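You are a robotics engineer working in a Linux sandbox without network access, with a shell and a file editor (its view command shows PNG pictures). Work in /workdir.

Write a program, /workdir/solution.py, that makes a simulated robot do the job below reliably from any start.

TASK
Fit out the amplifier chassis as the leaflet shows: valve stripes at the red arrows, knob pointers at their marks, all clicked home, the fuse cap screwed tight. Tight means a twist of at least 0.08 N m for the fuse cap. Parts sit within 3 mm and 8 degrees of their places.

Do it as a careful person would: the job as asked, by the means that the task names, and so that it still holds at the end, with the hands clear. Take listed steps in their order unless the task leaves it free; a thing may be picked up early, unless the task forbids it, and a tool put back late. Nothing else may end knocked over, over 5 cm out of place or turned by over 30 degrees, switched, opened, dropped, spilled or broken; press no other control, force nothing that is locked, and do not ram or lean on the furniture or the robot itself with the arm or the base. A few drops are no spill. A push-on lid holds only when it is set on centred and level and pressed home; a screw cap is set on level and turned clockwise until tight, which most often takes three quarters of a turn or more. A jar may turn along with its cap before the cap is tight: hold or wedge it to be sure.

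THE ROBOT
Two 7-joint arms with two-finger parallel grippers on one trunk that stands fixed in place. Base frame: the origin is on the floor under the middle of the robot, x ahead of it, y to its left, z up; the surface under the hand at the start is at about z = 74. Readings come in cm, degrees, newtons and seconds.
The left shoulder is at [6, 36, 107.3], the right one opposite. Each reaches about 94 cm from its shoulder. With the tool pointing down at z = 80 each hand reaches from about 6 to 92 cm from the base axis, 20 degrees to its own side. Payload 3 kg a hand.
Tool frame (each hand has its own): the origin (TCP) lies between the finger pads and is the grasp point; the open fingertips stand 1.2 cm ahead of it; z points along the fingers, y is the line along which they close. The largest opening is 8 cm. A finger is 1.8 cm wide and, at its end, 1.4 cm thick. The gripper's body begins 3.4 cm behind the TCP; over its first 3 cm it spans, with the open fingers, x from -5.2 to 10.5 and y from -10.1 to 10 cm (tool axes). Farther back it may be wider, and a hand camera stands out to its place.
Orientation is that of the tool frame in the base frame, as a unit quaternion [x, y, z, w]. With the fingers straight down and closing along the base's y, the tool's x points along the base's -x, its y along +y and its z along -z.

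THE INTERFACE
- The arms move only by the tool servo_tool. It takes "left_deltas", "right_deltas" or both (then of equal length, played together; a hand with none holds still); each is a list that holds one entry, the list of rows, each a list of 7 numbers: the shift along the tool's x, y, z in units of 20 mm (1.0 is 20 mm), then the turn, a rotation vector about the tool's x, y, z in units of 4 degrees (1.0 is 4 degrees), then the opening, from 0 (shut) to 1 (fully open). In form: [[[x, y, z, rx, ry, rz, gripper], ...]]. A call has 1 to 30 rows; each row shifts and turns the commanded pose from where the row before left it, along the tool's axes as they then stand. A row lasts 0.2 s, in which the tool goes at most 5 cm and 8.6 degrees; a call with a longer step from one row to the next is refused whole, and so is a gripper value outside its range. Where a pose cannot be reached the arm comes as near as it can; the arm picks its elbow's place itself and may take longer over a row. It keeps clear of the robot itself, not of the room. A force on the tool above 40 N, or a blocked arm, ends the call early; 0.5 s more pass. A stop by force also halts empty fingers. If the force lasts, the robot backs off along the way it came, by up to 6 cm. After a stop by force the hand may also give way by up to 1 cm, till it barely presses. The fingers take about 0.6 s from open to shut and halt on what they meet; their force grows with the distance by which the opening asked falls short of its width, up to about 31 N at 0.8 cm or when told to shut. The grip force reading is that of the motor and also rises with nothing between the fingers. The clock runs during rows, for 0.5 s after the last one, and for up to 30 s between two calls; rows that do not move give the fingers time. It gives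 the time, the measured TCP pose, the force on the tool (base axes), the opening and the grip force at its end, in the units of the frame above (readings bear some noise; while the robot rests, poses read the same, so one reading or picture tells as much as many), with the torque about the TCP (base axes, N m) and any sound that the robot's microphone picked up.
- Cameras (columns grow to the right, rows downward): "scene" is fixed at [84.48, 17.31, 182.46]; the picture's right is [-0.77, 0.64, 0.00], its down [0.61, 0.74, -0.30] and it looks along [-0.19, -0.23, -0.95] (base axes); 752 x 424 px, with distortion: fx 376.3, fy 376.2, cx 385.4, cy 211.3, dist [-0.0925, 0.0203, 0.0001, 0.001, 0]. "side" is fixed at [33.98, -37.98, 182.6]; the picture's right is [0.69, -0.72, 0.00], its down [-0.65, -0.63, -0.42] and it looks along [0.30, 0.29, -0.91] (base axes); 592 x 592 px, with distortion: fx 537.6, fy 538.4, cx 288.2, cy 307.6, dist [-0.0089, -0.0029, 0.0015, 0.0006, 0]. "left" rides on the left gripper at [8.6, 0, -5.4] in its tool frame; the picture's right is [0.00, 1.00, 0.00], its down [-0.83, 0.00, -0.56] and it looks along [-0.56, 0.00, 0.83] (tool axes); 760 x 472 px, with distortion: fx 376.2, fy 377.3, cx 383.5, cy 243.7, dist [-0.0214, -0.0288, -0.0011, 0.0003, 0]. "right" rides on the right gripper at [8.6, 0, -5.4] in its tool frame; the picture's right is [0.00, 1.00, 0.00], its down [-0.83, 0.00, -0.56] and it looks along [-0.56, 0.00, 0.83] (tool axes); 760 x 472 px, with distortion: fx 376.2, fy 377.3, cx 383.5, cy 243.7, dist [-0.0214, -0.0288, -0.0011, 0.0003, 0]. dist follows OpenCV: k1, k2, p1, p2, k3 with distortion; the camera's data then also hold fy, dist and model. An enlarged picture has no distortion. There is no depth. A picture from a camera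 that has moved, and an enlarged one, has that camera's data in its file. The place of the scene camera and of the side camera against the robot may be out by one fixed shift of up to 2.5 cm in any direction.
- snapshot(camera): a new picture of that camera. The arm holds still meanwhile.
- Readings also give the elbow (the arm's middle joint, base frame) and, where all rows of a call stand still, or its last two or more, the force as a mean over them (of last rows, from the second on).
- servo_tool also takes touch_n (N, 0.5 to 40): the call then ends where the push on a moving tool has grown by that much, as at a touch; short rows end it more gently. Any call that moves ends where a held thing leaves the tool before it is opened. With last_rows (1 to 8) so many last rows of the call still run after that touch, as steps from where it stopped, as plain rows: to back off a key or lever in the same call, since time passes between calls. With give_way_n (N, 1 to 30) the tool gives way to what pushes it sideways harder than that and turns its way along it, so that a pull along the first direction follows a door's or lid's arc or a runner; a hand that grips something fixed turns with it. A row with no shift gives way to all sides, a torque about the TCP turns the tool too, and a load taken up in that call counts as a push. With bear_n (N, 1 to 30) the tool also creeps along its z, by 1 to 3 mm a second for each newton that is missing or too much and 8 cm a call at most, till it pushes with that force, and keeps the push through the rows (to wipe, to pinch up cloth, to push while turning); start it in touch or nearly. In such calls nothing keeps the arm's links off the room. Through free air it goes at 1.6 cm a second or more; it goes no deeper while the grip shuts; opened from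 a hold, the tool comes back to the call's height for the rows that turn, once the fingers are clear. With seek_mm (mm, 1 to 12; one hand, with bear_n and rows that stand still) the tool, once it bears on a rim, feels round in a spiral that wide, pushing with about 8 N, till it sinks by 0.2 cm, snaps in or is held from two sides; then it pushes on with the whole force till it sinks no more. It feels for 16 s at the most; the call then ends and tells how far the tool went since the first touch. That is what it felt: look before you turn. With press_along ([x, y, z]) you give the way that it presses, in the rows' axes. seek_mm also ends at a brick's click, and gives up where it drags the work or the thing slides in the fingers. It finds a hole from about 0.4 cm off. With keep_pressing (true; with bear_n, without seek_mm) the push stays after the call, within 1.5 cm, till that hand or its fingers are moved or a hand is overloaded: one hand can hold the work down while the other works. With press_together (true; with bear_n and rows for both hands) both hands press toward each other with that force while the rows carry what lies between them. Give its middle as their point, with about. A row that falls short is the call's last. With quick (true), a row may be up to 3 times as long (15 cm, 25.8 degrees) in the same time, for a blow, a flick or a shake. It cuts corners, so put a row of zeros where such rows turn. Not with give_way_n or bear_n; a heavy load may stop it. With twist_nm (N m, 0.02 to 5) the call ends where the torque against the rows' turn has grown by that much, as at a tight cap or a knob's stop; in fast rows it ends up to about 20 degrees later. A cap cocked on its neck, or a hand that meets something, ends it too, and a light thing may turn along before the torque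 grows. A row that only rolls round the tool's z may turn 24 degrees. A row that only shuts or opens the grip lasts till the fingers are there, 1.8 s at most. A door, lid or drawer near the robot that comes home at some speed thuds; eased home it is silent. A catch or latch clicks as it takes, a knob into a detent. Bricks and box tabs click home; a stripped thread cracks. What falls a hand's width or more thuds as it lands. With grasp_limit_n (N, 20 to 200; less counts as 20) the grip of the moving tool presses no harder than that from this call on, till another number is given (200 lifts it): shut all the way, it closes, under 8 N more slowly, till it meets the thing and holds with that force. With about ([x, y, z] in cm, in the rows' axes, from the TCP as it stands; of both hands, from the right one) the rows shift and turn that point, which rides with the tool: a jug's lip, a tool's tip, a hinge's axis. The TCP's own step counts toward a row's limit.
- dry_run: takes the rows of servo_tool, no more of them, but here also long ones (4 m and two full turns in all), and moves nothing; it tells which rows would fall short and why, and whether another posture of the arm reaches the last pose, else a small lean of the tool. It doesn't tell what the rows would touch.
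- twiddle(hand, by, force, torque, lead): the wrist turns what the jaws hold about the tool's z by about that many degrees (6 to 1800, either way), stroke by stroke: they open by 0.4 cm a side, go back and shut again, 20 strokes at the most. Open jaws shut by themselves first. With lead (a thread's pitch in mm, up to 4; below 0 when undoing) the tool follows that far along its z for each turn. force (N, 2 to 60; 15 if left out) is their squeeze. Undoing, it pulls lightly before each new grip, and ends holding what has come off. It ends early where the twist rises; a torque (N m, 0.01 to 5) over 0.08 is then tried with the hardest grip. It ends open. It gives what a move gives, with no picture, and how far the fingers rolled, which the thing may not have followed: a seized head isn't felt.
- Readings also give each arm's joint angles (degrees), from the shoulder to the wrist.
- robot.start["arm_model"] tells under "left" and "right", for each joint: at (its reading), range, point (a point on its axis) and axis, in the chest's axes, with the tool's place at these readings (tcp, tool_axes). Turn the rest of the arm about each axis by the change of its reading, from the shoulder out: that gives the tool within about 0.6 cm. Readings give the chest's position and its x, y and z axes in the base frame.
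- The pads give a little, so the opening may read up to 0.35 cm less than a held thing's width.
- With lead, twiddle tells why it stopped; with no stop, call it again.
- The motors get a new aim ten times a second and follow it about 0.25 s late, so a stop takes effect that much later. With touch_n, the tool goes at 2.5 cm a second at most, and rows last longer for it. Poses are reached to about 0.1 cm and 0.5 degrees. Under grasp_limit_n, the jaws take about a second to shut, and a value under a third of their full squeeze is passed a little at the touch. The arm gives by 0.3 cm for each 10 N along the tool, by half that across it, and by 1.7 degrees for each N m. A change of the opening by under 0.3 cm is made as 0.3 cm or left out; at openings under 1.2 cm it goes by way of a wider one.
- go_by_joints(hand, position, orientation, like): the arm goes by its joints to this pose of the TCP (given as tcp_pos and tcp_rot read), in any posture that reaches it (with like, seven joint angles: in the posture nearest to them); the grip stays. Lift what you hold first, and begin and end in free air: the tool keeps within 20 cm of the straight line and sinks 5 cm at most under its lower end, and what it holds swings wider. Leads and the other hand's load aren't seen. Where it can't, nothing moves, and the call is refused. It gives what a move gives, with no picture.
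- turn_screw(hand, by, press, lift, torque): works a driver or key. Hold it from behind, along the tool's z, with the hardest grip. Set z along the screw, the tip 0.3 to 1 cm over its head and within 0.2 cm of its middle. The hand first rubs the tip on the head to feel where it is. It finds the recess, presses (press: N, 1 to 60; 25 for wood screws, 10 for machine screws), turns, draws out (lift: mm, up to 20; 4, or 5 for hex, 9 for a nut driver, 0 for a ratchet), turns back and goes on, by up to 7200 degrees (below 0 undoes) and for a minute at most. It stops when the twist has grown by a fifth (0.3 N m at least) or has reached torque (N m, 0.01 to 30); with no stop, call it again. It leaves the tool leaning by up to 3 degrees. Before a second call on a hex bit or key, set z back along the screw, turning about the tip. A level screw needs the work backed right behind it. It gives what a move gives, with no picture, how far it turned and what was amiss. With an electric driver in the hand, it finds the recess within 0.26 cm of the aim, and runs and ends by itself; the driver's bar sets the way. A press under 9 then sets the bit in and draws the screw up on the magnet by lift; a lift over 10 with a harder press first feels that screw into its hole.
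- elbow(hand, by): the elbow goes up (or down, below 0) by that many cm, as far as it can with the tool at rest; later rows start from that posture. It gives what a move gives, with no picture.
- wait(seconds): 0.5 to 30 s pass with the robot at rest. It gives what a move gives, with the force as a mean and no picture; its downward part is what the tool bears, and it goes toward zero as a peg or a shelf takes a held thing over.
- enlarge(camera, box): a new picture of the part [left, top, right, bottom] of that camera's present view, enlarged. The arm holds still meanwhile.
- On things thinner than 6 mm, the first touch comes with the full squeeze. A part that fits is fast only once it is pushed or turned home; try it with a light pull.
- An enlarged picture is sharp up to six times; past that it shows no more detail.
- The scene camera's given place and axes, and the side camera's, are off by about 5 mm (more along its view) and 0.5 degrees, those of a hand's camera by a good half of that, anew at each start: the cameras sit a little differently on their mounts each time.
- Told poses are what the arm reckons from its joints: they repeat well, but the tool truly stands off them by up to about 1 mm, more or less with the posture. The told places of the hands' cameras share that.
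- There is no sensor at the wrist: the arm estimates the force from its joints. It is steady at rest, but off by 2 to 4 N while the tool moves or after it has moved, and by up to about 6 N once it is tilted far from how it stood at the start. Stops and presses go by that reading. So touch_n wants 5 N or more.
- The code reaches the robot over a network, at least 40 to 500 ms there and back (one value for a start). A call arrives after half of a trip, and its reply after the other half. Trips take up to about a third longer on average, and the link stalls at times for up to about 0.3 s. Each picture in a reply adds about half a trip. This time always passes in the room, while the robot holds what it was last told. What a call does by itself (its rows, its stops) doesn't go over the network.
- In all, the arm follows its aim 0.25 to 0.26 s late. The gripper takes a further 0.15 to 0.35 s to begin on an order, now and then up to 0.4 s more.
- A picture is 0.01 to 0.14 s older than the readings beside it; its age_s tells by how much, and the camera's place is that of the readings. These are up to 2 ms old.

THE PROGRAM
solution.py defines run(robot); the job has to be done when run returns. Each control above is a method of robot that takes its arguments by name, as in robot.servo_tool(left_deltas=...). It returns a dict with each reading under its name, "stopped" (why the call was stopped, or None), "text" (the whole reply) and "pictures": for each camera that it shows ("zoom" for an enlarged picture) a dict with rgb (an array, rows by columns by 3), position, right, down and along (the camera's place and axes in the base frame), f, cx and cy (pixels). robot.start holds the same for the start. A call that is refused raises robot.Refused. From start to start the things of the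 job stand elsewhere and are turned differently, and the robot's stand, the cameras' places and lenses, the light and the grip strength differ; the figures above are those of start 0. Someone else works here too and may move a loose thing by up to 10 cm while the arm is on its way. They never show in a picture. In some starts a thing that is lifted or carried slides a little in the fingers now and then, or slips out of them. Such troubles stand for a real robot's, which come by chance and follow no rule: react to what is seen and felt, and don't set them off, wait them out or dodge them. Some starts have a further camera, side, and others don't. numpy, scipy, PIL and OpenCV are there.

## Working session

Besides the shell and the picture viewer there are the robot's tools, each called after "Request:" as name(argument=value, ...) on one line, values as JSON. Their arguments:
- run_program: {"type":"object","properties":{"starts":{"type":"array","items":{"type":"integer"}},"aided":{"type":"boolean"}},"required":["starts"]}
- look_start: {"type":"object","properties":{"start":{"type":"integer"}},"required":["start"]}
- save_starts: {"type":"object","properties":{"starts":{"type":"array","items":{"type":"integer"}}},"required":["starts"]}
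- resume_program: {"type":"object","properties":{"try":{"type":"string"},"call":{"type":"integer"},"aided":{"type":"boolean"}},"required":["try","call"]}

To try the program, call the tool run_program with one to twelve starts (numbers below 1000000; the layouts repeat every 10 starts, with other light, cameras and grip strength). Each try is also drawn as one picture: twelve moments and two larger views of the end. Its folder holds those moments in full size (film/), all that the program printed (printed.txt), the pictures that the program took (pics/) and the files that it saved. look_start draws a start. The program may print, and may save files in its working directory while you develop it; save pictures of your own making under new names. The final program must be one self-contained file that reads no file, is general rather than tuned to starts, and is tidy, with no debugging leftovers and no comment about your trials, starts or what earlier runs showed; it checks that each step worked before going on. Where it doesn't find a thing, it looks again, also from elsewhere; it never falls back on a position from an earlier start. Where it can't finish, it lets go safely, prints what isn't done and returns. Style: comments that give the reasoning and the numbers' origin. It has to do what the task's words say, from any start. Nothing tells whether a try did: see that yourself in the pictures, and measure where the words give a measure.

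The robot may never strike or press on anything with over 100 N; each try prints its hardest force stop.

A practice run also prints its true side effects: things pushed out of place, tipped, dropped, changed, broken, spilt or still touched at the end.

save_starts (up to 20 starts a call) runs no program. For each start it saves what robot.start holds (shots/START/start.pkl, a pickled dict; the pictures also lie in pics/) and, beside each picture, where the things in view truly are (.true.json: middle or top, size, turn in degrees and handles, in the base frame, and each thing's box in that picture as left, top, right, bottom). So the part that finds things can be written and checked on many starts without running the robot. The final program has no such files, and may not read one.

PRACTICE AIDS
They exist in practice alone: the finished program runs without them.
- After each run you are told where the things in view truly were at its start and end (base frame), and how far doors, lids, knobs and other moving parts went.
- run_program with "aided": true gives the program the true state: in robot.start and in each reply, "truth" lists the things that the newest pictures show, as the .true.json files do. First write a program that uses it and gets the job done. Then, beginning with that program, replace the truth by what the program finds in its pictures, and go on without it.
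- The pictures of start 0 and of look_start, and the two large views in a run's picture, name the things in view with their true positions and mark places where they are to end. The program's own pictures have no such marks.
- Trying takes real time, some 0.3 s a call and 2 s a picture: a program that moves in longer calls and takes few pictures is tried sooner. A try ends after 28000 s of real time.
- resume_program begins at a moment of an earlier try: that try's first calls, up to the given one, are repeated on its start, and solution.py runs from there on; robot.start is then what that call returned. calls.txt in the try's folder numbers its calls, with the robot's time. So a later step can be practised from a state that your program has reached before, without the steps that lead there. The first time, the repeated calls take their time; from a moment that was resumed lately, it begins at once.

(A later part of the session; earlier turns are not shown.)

Request:
run_program(starts=[10,14,12,13,15], aided=true)

```text
start 10: the program ran to its end; ended at 2098 s after 715 calls; force stops 0; side effects: none; picture: runs/018_start10/film.png
truly, at the start (base frame, cm): amplifier chassis middle [66.5, -1.0, 80.1], turned -90.0 degrees; glass fuse middle [66.0, -40.0, 76.4], turned -90.0 degrees; small valve middle [66.0, 36.0, 78.1], turned -90.0 degrees; screening can middle [71.1, -24.3, 76.2], turned 157.0 degrees; small valve middle [66.0, 29.0, 78.1], turned -90.0 degrees; screening can middle [76.5, -31.0, 78.0], turned -90.0 degrees; small valve middle [70.2, 23.6, 75.8], turned 166.0 degrees; screening can middle [78.9, -23.8, 76.2], turned 80.0 degrees; output valve middle [75.0, 29.0, 79.7], turned -65.0 degrees; output valve middle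 [79.9, 22.2, 76.3], turned -140.0 degrees; rectifier valve middle [75.0, 36.0, 78.9], turned -55.0 degrees; filter capacitor middle [66.5, -24.5, 77.7], turned -90.0 degrees; filter capacitor middle [40.0, -26.4, 75.8], turned 17.0 degrees; red pointer knob middle [53.6, -35.0, 75.7], turned -40.0 degrees; blue pointer knob middle [51.7, 22.4, 75.7], turned 109.0 degrees; green pointer knob middle [53.7, 38.5, 75.7], turned 49.0 degrees
truly, at the end (base frame, cm): amplifier chassis middle [66.4, -1.1, 80.1], turned -89.0 degrees; glass fuse middle [66.1, -40.0, 76.4], turned -90.0 degrees; small valve middle [64.3, 11.3, 82.5], turned -140.0 degrees; screening can middle [71.3, -24.2, 76.2], turned 157.0 degrees; small valve middle [66.2, 29.0, 78.1], turned -90.0 degrees; screening can middle [64.3, 11.3, 82.7], turned -145.0 degrees; small valve middle [70.4, 23.7, 75.8], turned 166.0 degrees; screening can middle [79.0, -23.8, 76.2], turned 80.0 degrees; output valve middle [75.2, 29.0, 79.7], turned -65.0 degrees; output valve middle [80.0, 22.2, 76.3], turned -161.0 degrees; rectifier valve middle [75.2, 36.0, 78.9], turned -55.0 degrees; filter capacitor middle [66.6, -24.5, 77.7], turned -90.0 degrees; filter capacitor middle [40.0, -26.4, 75.8], turned 17.0 degrees; red pointer knob middle [53.7, -34.9, 75.7], turned -40.0 degrees; blue pointer knob middle [51.9, 22.5, 75.7], turned 109.0 degrees; green pointer knob middle [53.9, 38.6, 75.7], turned 49.0 degrees
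ng as the tool got
    #694 t=2026 l {'touch_n': 33.0} p=[64.02, 11.23, 85.33] F=[2.9, 3.2, 1.3] o=2.63 g=44.0 stopped in row 22 (left hand): the force on the tool changed by as much as was asked; the commanded pose now lies on the row's line, as far along as the tool got
  press #694 ok False above 0.69 off [0.06 0.18]
    #697 t=2036 l {'touch_n': 7.0} p=[64.06, 11.02, 87.66] F=[-0.5, -0.9, 1.7] o=2.63 g=43.5
    #698 t=2042 l {'touch_n': 7.0} p=[64.11, 11.14, 85.33] F=[2.5, 2.2, 1.7] o=2.63 g=43.9 stopped in row 24 (left hand): the force on the tool changed by as much as was asked; the commanded pose now lies on the row's line, as far along as the tool got
    #699 t=2046 l {'touch_n': 33.0} p=[64.1, 11.11, 85.32] F=[1.9, 2.7, 2.2] o=2.63 g=44.4 stopped in row 17 (left hand): the force on the tool changed by as much as was asked; the commanded pose now lies on the row's line, as far along as the tool got
  press #699 ok False above 0.68 off [0.  0.1]
    #702 t=2056 l {'touch_n': 7.0} p=[64.27, 11.1, 87.69] F=[-0.1, -0.5, -0.2] o=2.63 g=44.2
    #703 t=2062 l {'touch_n': 7.0} p=[64.2, 11.09, 85.35] F=[0.5, -0.7, 0.6] o=2.63 g=43.6 stopped in row 25 (left hand): the force on the tool changed by as much as was asked; the commanded pose now lies on the row's line, as far along as the tool got
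    #704 t=2066 l {'touch_n': 33.0} p=[64.2, 11.08, 85.34] F=[-0.1, 1.0, 5.6] o=2.63 g=44.3 stopped in row 17 (left hand): the force on the tool changed by as much as was asked; the commanded pose now lies on the row's line, as far along as the tool got
  press #704 ok False above 0.70 off [-0.04  0.03]
    #707 t=2076 l {'touch_n': 7.0} p=[64.32, 11.16, 87.68] F=[-0.1, 0.1, 1.6] o=2.63 g=44.2
    #708 t=2083 l {'touch_n': 7.0} p=[64.33, 11.27, 84.56] F=[0.3, 1.0, 5.3] o=2.63 g=44.2
    #709 t=2084 l {'touch_n': 7.0} p=[64.34, 11.28, 84.58] F=[0.5, 1.1, 2.2] o=2.63 g=43.6 stopped in row 4 (left hand): the force on the tool changed by as much as was asked; the commanded pose now lies on the row's line, as far along as the tool got
    #710 t=2088 l {'touch_n': 33.0} p=[64.31, 11.33, 84.47] F=[-7.5, 5.3, 29.8] o=2.63 g=44.0 heard: snap
  press #710 ok True above -0.17 off [-0.01  0.16]
  study #713-715 screening can views 2 score 0.95/0.79 [64.35 11.37 82.73] tilt 0.0/10 spin -63.0 marked False moved [-0.06  0.09  0.18] off seat [-0.22 -0.   -0.  ] | truth screening can [64.3, 11.3, 82.7] tilt 0 yaw -145.0
RESULT ---+--+----------- troubles 1 t=2098 real=2400 calls=715

start 14: the program ran to its end; ended at 1266 s after 477 calls; force stops 2, the hardest at 40 N; side effects: none; picture: runs/018_start14/film.png
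truly, at the start (base frame, cm): amplifier chassis middle [76.5, -11.0, 80.1], turned -90.0 degrees; glass fuse middle [76.0, -50.0, 76.4], turned -90.0 degrees; small valve middle [76.0, 26.0, 78.1], turned -90.0 degrees; screening can middle [87.6, -36.7, 76.2], turned -55.0 degrees; small valve middle [76.0, 19.0, 78.1], turned -90.0 degrees; screening can middle [82.8, -37.3, 76.2], turned -9.0 degrees; small valve middle [76.0, 12.0, 78.1], turned -90.0 degrees; screening can middle [86.5, -48.0, 78.0], turned -90.0 degrees; output valve middle [85.0, 19.0, 79.7], turned -65.0 degrees; output valve middle [85.0, 12.0, 79.7], turned -110.0 degrees; rectifier valve middle [85.0, 26.0, 78.9], turned -55.0 degrees; filter capacitor middle [73.7, -35.6, 76.6], turned 57.0 degrees; filter capacitor middle [76.5, -42.0, 77.7], turned -90.0 degrees; red pointer knob middle [61.1, -44.8, 75.7], turned 143.0 degrees; blue pointer knob middle [53.0, 13.7, 74.9], turned 166.0 degrees; green pointer knob middle [59.5, 26.2, 75.3], turned 151.0 degrees
truly, at the end (base frame, cm): amplifier chassis middle [76.2, -11.1, 80.1], turned -89.0 degrees; glass fuse middle [76.0, -50.0, 76.4], turned -90.0 degrees; small valve middle [76.1, 26.0, 78.1], turned -90.0 degrees; screening can middle [87.6, -36.7, 76.2], turned -55.0 degrees; small valve middle [76.1, 19.0, 78.1], turned -90.0 degrees; screening can middle [82.8, -37.2, 76.2], turned -9.0 degrees; small valve middle [74.3, 1.4, 82.6], turned 171.0 degrees; screening can middle [74.2, 1.4, 82.7], turned -83.0 degrees; output valve middle [85.1, 19.0, 79.7], turned -65.0 degrees; output valve middle [85.1, 12.0, 79.7], turned -110.0 degrees; rectifier valve middle [85.1, 26.0, 78.9], turned -55.0 degrees; filter capacitor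 middle [73.8, -35.6, 76.6], turned 57.0 degrees; filter capacitor middle [76.5, -42.0, 77.7], turned -90.0 degrees; red pointer knob middle [61.1, -44.8, 75.7], turned 143.0 degrees; blue pointer knob middle [53.0, 13.7, 74.9], turned 166.0 degrees; green pointer knob middle [59.5, 26.3, 75.3], turned 154.0 degrees
 1.46 82.57] tilt 0.0/-76 spin -3.7 marked False moved [-0.22 -0.01  0.95] off seat [-0.18 -0.   -0.  ] | truth screening can [74.2, 1.4, 82.7] tilt 0 yaw -85.0
  move #460 left cost 2.5 lean 7/7 w 2.8 op 4.8 from [74.12  1.46 83.62] to [74.3   1.45 83.62] SEAT 
    #461 t=1232 r  p=[41.08, -44.33, 106.73] F=[1.4, 0.2, 0.3] o=4.74 g=0.0 stops so far: 2, the hardest at 40 N
    #462 t=1233 r  p=[38.19, -48.25, 107.08] F=[1.2, 0.2, 0.8] o=4.74 g=0.0 stops so far: 2, the hardest at 40 N
    #463 t=1235 r  p=[38.01, -48.03, 107.27] F=[3.0, -0.8, 2.1] o=4.74 g=0.1 stops so far: 2, the hardest at 40 N
    #464 t=1242 l  p=[70.65, 5.97, 91.32] F=[0.5, -1.5, 0.4] o=4.74 g=0.1 stops so far: 2, the hardest at 40 N
    #465 t=1244 l  p=[74.1, 1.46, 88.54] F=[1.2, -1.9, 0.3] o=4.74 g=0.1 stops so far: 2, the hardest at 40 N
  hover #466 score 0.89 shift [ 0.01  0.1  -0.02]
    #467 t=1245 l  p=[74.16, 1.52, 86.73] F=[-0.2, -1.2, 1.5] o=4.74 g=0.0 stops so far: 2, the hardest at 40 N
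    #468 t=1248 l {'touch_n': 7.0} p=[74.13, 1.56, 83.47] F=[1.5, -0.7, 0.6] o=4.74 g=0.1 stops so far: 2, the hardest at 40 N
    #469 t=1249 l  p=[74.17, 1.58, 83.51] F=[2.0, 0.0, -1.6] o=2.64 g=41.0 stops so far: 2, the hardest at 40 N
  gripped #469 o=2.64 hold [ 0.11 -0.    0.95]
    #470 t=1251 l  p=[74.26, 1.5, 83.5] F=[-1.2, 0.9, -1.1] o=2.64 g=40.6 heard: pop stops so far: 2, the hardest at 40 N
    #471 t=1252 l {'touch_n': 7.0} p=[74.26, 1.49, 83.49] F=[1.2, -1.8, -0.5] o=2.64 g=41.1 stops so far: 2, the hardest at 40 N stopped in row 5 (left hand): the force on the tool changed by as much as was asked; the commanded pose now lies on the row's line, as far along as the tool got
    #472 t=1256 l {'touch_n': 33.0} p=[74.26, 1.51, 83.47] F=[-8.3, 3.4, 24.7] o=2.64 g=41.4 heard: snap stops so far: 2, the hardest at 40 N
  press #472 ok True above -0.06 off [-0.04  0.05]
    #473 t=1258 l  p=[74.18, 1.57, 83.48] F=[1.5, -1.1, -1.2] o=4.74 g=0.1 stops so far: 2, the hardest at 40 N
    #474 t=1260 l  p=[74.12, 1.51, 86.94] F=[2.3, -1.4, -1.7] o=4.74 g=0.0 stops so far: 2, the hardest at 40 N
    #476 t=1266 l  p=[72.62, 0.46, 95.82] F=[1.2, -0.3, -0.8] o=4.74 g=0.1 stops so far: 2, the hardest at 40 N
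  study #475-477 screening can views 2 score 0.88/0.75 [74.12  1.45 82.56] tilt 0.0/131 spin -3.4 marked False moved [-0.14 -0.05  0.05] off seat [-0.18 -0.   -0.  ] | truth screening can [74.2, 1.4, 82.7] tilt 0 yaw -83.0
RESULT ---+--+----------- troubles 1 t=1266 real=1344 calls=477

start 12: the program ran to its end; ended at 1156 s after 489 calls; force stops 2, the hardest at 40 N; side effects: va knob red is still touched; picture: runs/018_start12/film.png
truly, at the start (base frame, cm): amplifier chassis middle [71.5, -1.0, 80.1], turned -90.0 degrees; glass fuse middle [71.0, -40.0, 76.4], turned -90.0 degrees; small valve middle [71.0, 36.0, 78.1], turned -90.0 degrees; screening can middle [75.6, -28.8, 76.2], turned 173.0 degrees; small valve middle [71.0, 29.0, 78.1], turned -90.0 degrees; screening can middle [85.4, -28.2, 76.2], turned 10.0 degrees; small valve middle [62.7, 24.9, 75.8], turned 131.0 degrees; screening can middle [81.5, -38.0, 78.0], turned -90.0 degrees; output valve middle [80.0, 29.0, 79.7], turned -65.0 degrees; output valve middle [71.8, 21.7, 77.5], turned 107.0 degrees; rectifier valve middle [80.0, 36.0, 78.9], turned -55.0 degrees; filter capacitor middle [52.3, -21.1, 75.7], turned 121.0 degrees; filter capacitor middle [66.6, -21.2, 76.6], turned 93.0 degrees; red pointer knob middle [53.3, -33.5, 75.1], turned 96.0 degrees; blue pointer knob middle [56.3, 19.8, 75.7], turned 50.0 degrees; green pointer knob middle [60.7, 33.8, 75.7], turned 28.0 degrees
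truly, at the end (base frame, cm): amplifier chassis middle [70.9, -1.3, 80.1], turned -87.0 degrees; glass fuse middle [71.0, -40.0, 76.4], turned -90.0 degrees; small valve middle [71.1, 36.0, 78.1], turned -90.0 degrees; screening can middle [75.6, -28.8, 76.2], turned 172.0 degrees; small valve middle [71.1, 29.0, 78.1], turned -90.0 degrees; screening can middle [85.4, -28.2, 76.2], turned 10.0 degrees; small valve middle [62.8, 25.0, 75.8], turned 131.0 degrees; screening can middle [81.5, -38.0, 78.0], turned -90.0 degrees; output valve middle [80.1, 29.0, 79.7], turned -65.0 degrees; output valve middle [71.8, 21.7, 77.5], turned 107.0 degrees; rectifier valve middle [80.1, 36.0, 78.9], turned -55.0 degrees; filter capacitor middle [52.3, -21.1, 75.7], turned 121.0 degrees; filter capacitor middle [66.6, -21.1, 76.6], turned 93.0 degrees; red pointer knob middle [63.6, 11.5, 82.3], turned -88.0 degrees; blue pointer knob middle [56.4, 19.9, 75.7], turned 50.0 degrees; green pointer knob middle [60.8, 33.8, 75.7], turned 27.0 degrees
0} p=[63.42, 11.33, 82.07] F=[-0.1, -1.7, 3.0] o=2.16 g=30.0 stops so far: 2, the hardest at 40 N stopped in row 21 (right hand): the force on the tool changed by as much as was asked; the commanded pose now lies on the row's line, as far along as the tool got
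  press #480 ok False above 1.07 off [-0.05  0.06]
    #481 t=1138 r  p=[63.42, 11.25, 82.66] F=[-0.5, -2.4, 0.2] o=2.16 g=30.2 stops so far: 2, the hardest at 40 N
    #482 t=1138 r  p=[63.59, 11.35, 82.49] F=[-0.4, -1.8, 0.4] o=2.16 g=30.1 stops so far: 2, the hardest at 40 N
    #483 t=1141 r {'touch_n': 7.0} p=[63.61, 11.37, 82.07] F=[-0.5, -1.3, 0.0] o=2.16 g=29.9 stops so far: 2, the hardest at 40 N stopped in row 9 (right hand): the force on the tool changed by as much as was asked; the commanded pose now lies on the row's line, as far along as the tool got
    #484 t=1146 r {'touch_n': 33.0} p=[63.69, 11.33, 82.06] F=[-0.5, -0.9, 2.5] o=2.16 g=30.2 stops so far: 2, the hardest at 40 N stopped in row 21 (right hand): the force on the tool changed by as much as was asked; the commanded pose now lies on the row's line, as far along as the tool got
  press #484 ok False above 1.06 off [0.08 0.01]
    #485 t=1147 r  p=[63.66, 11.32, 82.66] F=[-0.6, -2.1, 0.5] o=2.16 g=30.1 stops so far: 2, the hardest at 40 N
    #486 t=1148 r  p=[63.63, 11.46, 82.55] F=[-0.7, -2.9, 1.3] o=2.16 g=29.9 stops so far: 2, the hardest at 40 N
    #487 t=1150 r {'touch_n': 7.0} p=[63.62, 11.45, 82.06] F=[-0.8, -2.4, 1.5] o=2.16 g=29.4 stops so far: 2, the hardest at 40 N stopped in row 9 (right hand): the force on the tool changed by as much as was asked; the commanded pose now lies on the row's line, as far along as the tool got
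    #488 t=1155 r {'touch_n': 33.0} p=[63.67, 11.53, 82.07] F=[-1.4, -0.6, 3.4] o=2.16 g=29.4 stops so far: 2, the hardest at 40 N stopped in row 21 (right hand): the force on the tool changed by as much as was asked; the commanded pose now lies on the row's line, as far along as the tool got
  press #488 ok False above 1.07 off [-0.03  0.09]
    #489 t=1156 r  p=[63.69, 11.38, 82.66] F=[-0.5, -1.1, -0.5] o=2.16 g=30.1 stops so far: 2, the hardest at 40 N
Trouble: the red knob didn't go into its seat.
Trouble: there is no room to put down the red knob.
Trouble: there is no room to put down the red knob.
Trouble: there is no room to put down the red knob.
SEAT FAILED 13
=== 17 white knob #489 t=1156 real=1004
SEAT FAILED 17
ABORTED
RESULT ------------------ troubles 4 t=1156 real=1004 calls=489

start 13: the program ran to its end; ended at 1025 s after 440 calls; force stops 0; side effects: none; picture: runs/018_start13/film.png
truly, at the start (base frame, cm): amplifier chassis middle [76.5, -1.0, 80.1], turned -90.0 degrees; glass fuse middle [76.0, -40.0, 76.4], turned -90.0 degrees; small valve middle [76.0, 36.0, 78.1], turned -90.0 degrees; screening can middle [80.9, -26.2, 76.2], turned -21.0 degrees; small valve middle [76.0, 29.0, 78.1], turned -90.0 degrees; screening can middle [86.5, -31.0, 78.0], turned -90.0 degrees; small valve middle [80.2, 24.5, 75.8], turned 89.0 degrees; screening can middle [86.5, -38.0, 78.0], turned -90.0 degrees; output valve middle [85.0, 29.0, 79.7], turned -65.0 degrees; output valve middle [89.8, 23.1, 76.3], turned -87.0 degrees; rectifier valve middle [85.0, 36.0, 78.9], turned -55.0 degrees; filter capacitor middle [73.3, -23.5, 76.5], turned 49.0 degrees; filter capacitor middle [67.4, -24.1, 76.5], turned -5.0 degrees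; red pointer knob middle [68.9, -36.7, 75.7], turned 161.0 degrees; blue pointer knob middle [67.0, 22.0, 75.7], turned -115.0 degrees; green pointer knob middle [65.3, 39.3, 75.7], turned -107.0 degrees
truly, at the end (base frame, cm): amplifier chassis middle [76.5, -1.0, 80.1], turned -90.0 degrees; glass fuse middle [68.8, -14.5, 81.0], turned -77.0 degrees; small valve middle [76.0, 36.0, 78.1], turned -90.0 degrees; screening can middle [80.9, -26.6, 76.1], turned -90.0 degrees; small valve middle [76.0, 29.0, 78.1], turned -90.0 degrees; screening can middle [86.5, -31.0, 78.0], turned -90.0 degrees; small valve middle [79.9, 24.5, 75.8], turned 179.0 degrees; screening can middle [86.5, -38.0, 78.0], turned -90.0 degrees; output valve middle [85.0, 29.0, 79.7], turned -65.0 degrees; output valve middle [89.5, 23.1, 76.3], turned -166.0 degrees; rectifier valve middle [85.0, 36.0, 78.9], turned -55.0 degrees; filter capacitor middle [74.7, -6.9, 82.3], turned -63.0 degrees; filter capacitor middle [67.6, -24.2, 76.6], turned -10.0 degrees; red pointer knob middle [68.9, -36.7, 75.7], turned 161.0 degrees; blue pointer knob middle [67.0, 22.0, 75.7], turned -115.0 degrees; green pointer knob middle [65.3, 39.3, 75.7], turned -107.0 degrees
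and': 'right', 'by': 45.0, 'force': 15.0, 'torque': 0.15, 'lead': 1.5} p=[68.88, -14.48, 83.57] F=[0.7, 0.1, 0.6] o=3.61 g=0.0 fingers rolled: 45.0 strokes: 1
    #415 t=915 r {'hand': 'right', 'by': 45.0, 'force': 15.0, 'torque': 0.15, 'lead': 1.5} p=[68.91, -14.48, 83.55] F=[2.5, 0.4, -1.1] o=3.57 g=0.0 fingers rolled: 45.0 strokes: 1
    #417 t=923 r {'hand': 'right', 'by': 45.0, 'force': 15.0, 'torque': 0.15, 'lead': 1.5} p=[69.01, -14.52, 83.55] F=[2.0, 1.5, -0.6] o=3.57 g=0.1 fingers rolled: 45.0 strokes: 1
    #419 t=932 r {'hand': 'right', 'by': 45.0, 'force': 15.0, 'torque': 0.15, 'lead': 1.5} p=[68.96, -14.53, 83.56] F=[1.0, 2.0, -1.0] o=3.59 g=0.2 fingers rolled: 45.0 strokes: 1
    #421 t=941 r {'hand': 'right', 'by': 45.0, 'force': 15.0, 'torque': 0.15, 'lead': 1.5} p=[68.88, -14.46, 83.52] F=[1.9, 0.3, -1.2] o=3.61 g=0.2 fingers rolled: 45.0 strokes: 1
    #423 t=950 r {'hand': 'right', 'by': 45.0, 'force': 15.0, 'torque': 0.15, 'lead': 1.5} p=[68.91, -14.44, 83.45] F=[1.4, 0.9, -0.6] o=3.57 g=0.1 fingers rolled: 45.0 strokes: 1
    #425 t=958 r {'hand': 'right', 'by': 45.0, 'force': 15.0, 'torque': 0.15, 'lead': 1.5} p=[68.89, -14.53, 83.44] F=[1.0, 1.2, -0.3] o=3.57 g=0.1 fingers rolled: 45.0 strokes: 1
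    #427 t=967 r {'hand': 'right', 'by': 45.0, 'force': 15.0, 'torque': 0.15, 'lead': 1.5} p=[68.96, -14.54, 83.46] F=[1.3, 1.2, -0.8] o=3.59 g=0.1 fingers rolled: 45.0 strokes: 1
    #429 t=975 r {'hand': 'right', 'by': 45.0, 'force': 15.0, 'torque': 0.15, 'lead': 1.5} p=[68.92, -14.56, 83.47] F=[1.5, 1.2, -0.8] o=3.61 g=0.1 fingers rolled: 45.0 strokes: 1
    #431 t=983 r {'hand': 'right', 'by': 45.0, 'force': 15.0, 'torque': 0.15, 'lead': 1.5} p=[68.94, -14.51, 83.45] F=[1.7, 1.1, -0.3] o=3.57 g=0.1 fingers rolled: 45.0 strokes: 1
    #433 t=992 r {'hand': 'right', 'by': 45.0, 'force': 15.0, 'torque': 0.15, 'lead': 1.5} p=[68.9, -14.53, 83.4] F=[2.0, 0.2, -1.1] o=3.55 g=0.0 fingers rolled: 45.0 strokes: 1
    #435 t=1007 r {'hand': 'right', 'by': 45.0, 'force': 15.0, 'torque': 0.15, 'lead': 1.5} p=[68.92, -14.49, 83.38] F=[1.4, 1.1, -1.0] o=3.65 g=0.1 fingers rolled: 2.0 strokes: 2 stopped: the twist at the wrist rose to the torque asked for
    #437 t=1021 r {'hand': 'right', 'by': 45.0, 'force': 15.0, 'torque': 0.15, 'lead': 1.5} p=[68.9, -14.5, 83.36] F=[0.4, 1.3, -1.1] o=3.65 g=0.1 fingers rolled: 2.0 strokes: 2 stopped: the twist at the wrist rose to the torque asked for
RESULT ---------+-++----- troubles 0 t=1025 real=923 calls=440

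start 15: the program ran to its end; ended at 2024 s after 934 calls; force stops 4, the hardest at 40 N; side effects: none; picture: runs/018_start15/film.png
truly, at the start (base frame, cm): amplifier chassis middle [71.5, 9.0, 80.1], turned -90.0 degrees; glass fuse middle [71.0, -30.0, 76.4], turned -90.0 degrees; small valve middle [71.0, 46.0, 78.1], turned -90.0 degrees; screening can middle [81.5, -14.0, 78.0], turned -90.0 degrees; small valve middle [71.0, 39.0, 78.1], turned -90.0 degrees; screening can middle [81.5, -21.0, 78.0], turned -90.0 degrees; small valve middle [70.5, 27.1, 75.8], turned -158.0 degrees; screening can middle [81.5, -28.0, 78.0], turned -90.0 degrees; output valve middle [80.0, 39.0, 79.7], turned -65.0 degrees; output valve middle [85.0, 33.0, 76.3], turned -91.0 degrees; rectifier valve middle [80.0, 46.0, 78.9], turned -55.0 degrees; filter capacitor middle [69.5, -42.7, 75.8], turned 86.0 degrees; filter capacitor middle [70.3, -15.0, 76.5], turned 4.0 degrees; red pointer knob middle [63.0, -24.4, 75.7], turned -154.0 degrees; blue pointer knob middle [59.5, 31.9, 75.7], turned 30.0 degrees; green pointer knob middle [56.9, 51.4, 75.7], turned 76.0 degrees
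truly, at the end (base frame, cm): amplifier chassis middle [71.1, 9.1, 80.1], turned -89.0 degrees; glass fuse middle [71.1, -29.8, 76.4], turned -90.0 degrees; small valve middle [71.2, 46.2, 78.1], turned -90.0 degrees; screening can middle [81.6, -13.9, 78.0], turned -90.0 degrees; small valve middle [71.2, 39.2, 78.1], turned -90.0 degrees; screening can middle [81.6, -20.9, 78.0], turned -90.0 degrees; small valve middle [70.7, 27.4, 75.8], turned 81.0 degrees; screening can middle [81.6, -27.9, 78.0], turned -90.0 degrees; output valve middle [76.5, 21.6, 84.3], turned -88.0 degrees; output valve middle [85.5, 33.2, 76.3], turned -12.0 degrees; rectifier valve middle [80.2, 46.1, 78.9], turned -55.0 degrees; filter capacitor middle [69.5, -42.7, 75.8], turned 86.0 degrees; filter capacitor middle [70.5, -14.8, 76.6], turned 32.0 degrees; red pointer knob middle [63.1, -24.2, 75.7], turned -154.0 degrees; blue pointer knob middle [59.7, 32.1, 75.7], turned 30.0 degrees; green pointer knob middle [63.7, 11.4, 80.6], turned -90.0 degrees
 snap stops so far: 4, the hardest at 40 N
  press #916 ok True above -0.12 off [-0.05  0.11]
    #917 t=1989 l  p=[76.51, 21.74, 87.19] F=[1.8, 0.2, 0.3] o=4.78 g=0.1 stops so far: 4, the hardest at 40 N
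    #918 t=1990 l  p=[76.31, 21.76, 89.87] F=[2.4, -0.3, 0.2] o=4.78 g=0.0 stops so far: 4, the hardest at 40 N
    #920 t=1996 l  p=[74.73, 20.56, 97.46] F=[1.4, -0.8, 0.9] o=4.78 g=0.1 stops so far: 4, the hardest at 40 N
  study #919-921 output valve views 2 score 0.92 [76.47 21.57 84.29] tilt 0.0/-36 spin -174.3 marked True moved [-0.01  0.01  0.11] off seat [-0.04  0.05 -0.  ] | truth output valve [76.5, 21.6, 84.3] tilt 1 yaw -83.0
  move #921 left cost 0.0 lean 0/0 w 2.8 op 4.8 from [76.47 21.57 87.44] to [76.51 21.51 87.44] SEAT 
    #922 t=2002 l  p=[76.55, 21.56, 91.62] F=[2.0, -0.7, 1.2] o=4.78 g=0.1 stops so far: 4, the hardest at 40 N
  hover #923 score 0.89 shift [-0.03  0.03 -0.  ]
    #924 t=2003 l  p=[76.34, 21.62, 90.5] F=[2.1, 0.6, 0.1] o=4.78 g=0.0 stops so far: 4, the hardest at 40 N
    #925 t=2006 l {'touch_n': 7.0} p=[76.56, 21.61, 87.36] F=[2.0, -0.2, 0.6] o=4.78 g=0.1 stops so far: 4, the hardest at 40 N
    #926 t=2008 l  p=[76.53, 21.56, 87.38] F=[1.7, 0.9, 1.0] o=2.7 g=42.7 stops so far: 4, the hardest at 40 N
  gripped #926 o=2.7 hold [ 0.12 -0.    3.1 ]
    #927 t=2009 l  p=[76.51, 21.48, 87.38] F=[-0.1, 1.6, 0.5] o=2.7 g=42.7 stops so far: 4, the hardest at 40 N
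    #928 t=2011 l {'touch_n': 7.0} p=[76.52, 21.51, 87.38] F=[1.7, 0.6, -0.1] o=2.7 g=42.7 stops so far: 4, the hardest at 40 N stopped in row 6 (left hand): the force on the tool changed by as much as was asked; the commanded pose now lies on the row's line, as far along as the tool got
    #929 t=2015 l {'touch_n': 33.0} p=[76.57, 21.54, 87.37] F=[-5.2, 5.1, 28.0] o=2.7 g=43.0 stops so far: 4, the hardest at 40 N
  press #929 ok False above -0.02 off [0.01 0.09]
    #930 t=2017 l  p=[76.6, 21.56, 87.38] F=[1.9, 0.3, 0.6] o=4.81 g=0.1 stops so far: 4, the hardest at 40 N
    #931 t=2018 l  p=[76.4, 21.51, 89.94] F=[1.5, 0.6, -0.5] o=4.81 g=0.1 stops so far: 4, the hardest at 40 N
    #933 t=2024 l  p=[75.1, 20.23, 97.49] F=[2.4, 0.4, 1.3] o=4.81 g=0.1 stops so far: 4, the hardest at 40 N
  study #932-934 output valve views 2 score 0.83 [76.47 21.54 84.29] tilt 0.0/-55 spin -178.7 marked True moved [-0.08 -0.04  0.02] off seat [-0.04  0.03 -0.  ] | truth output valve [76.5, 21.6, 84.3] tilt 1 yaw -88.0
RESULT +--------------+-- troubles 2 t=2024 real=2108 calls=934
```

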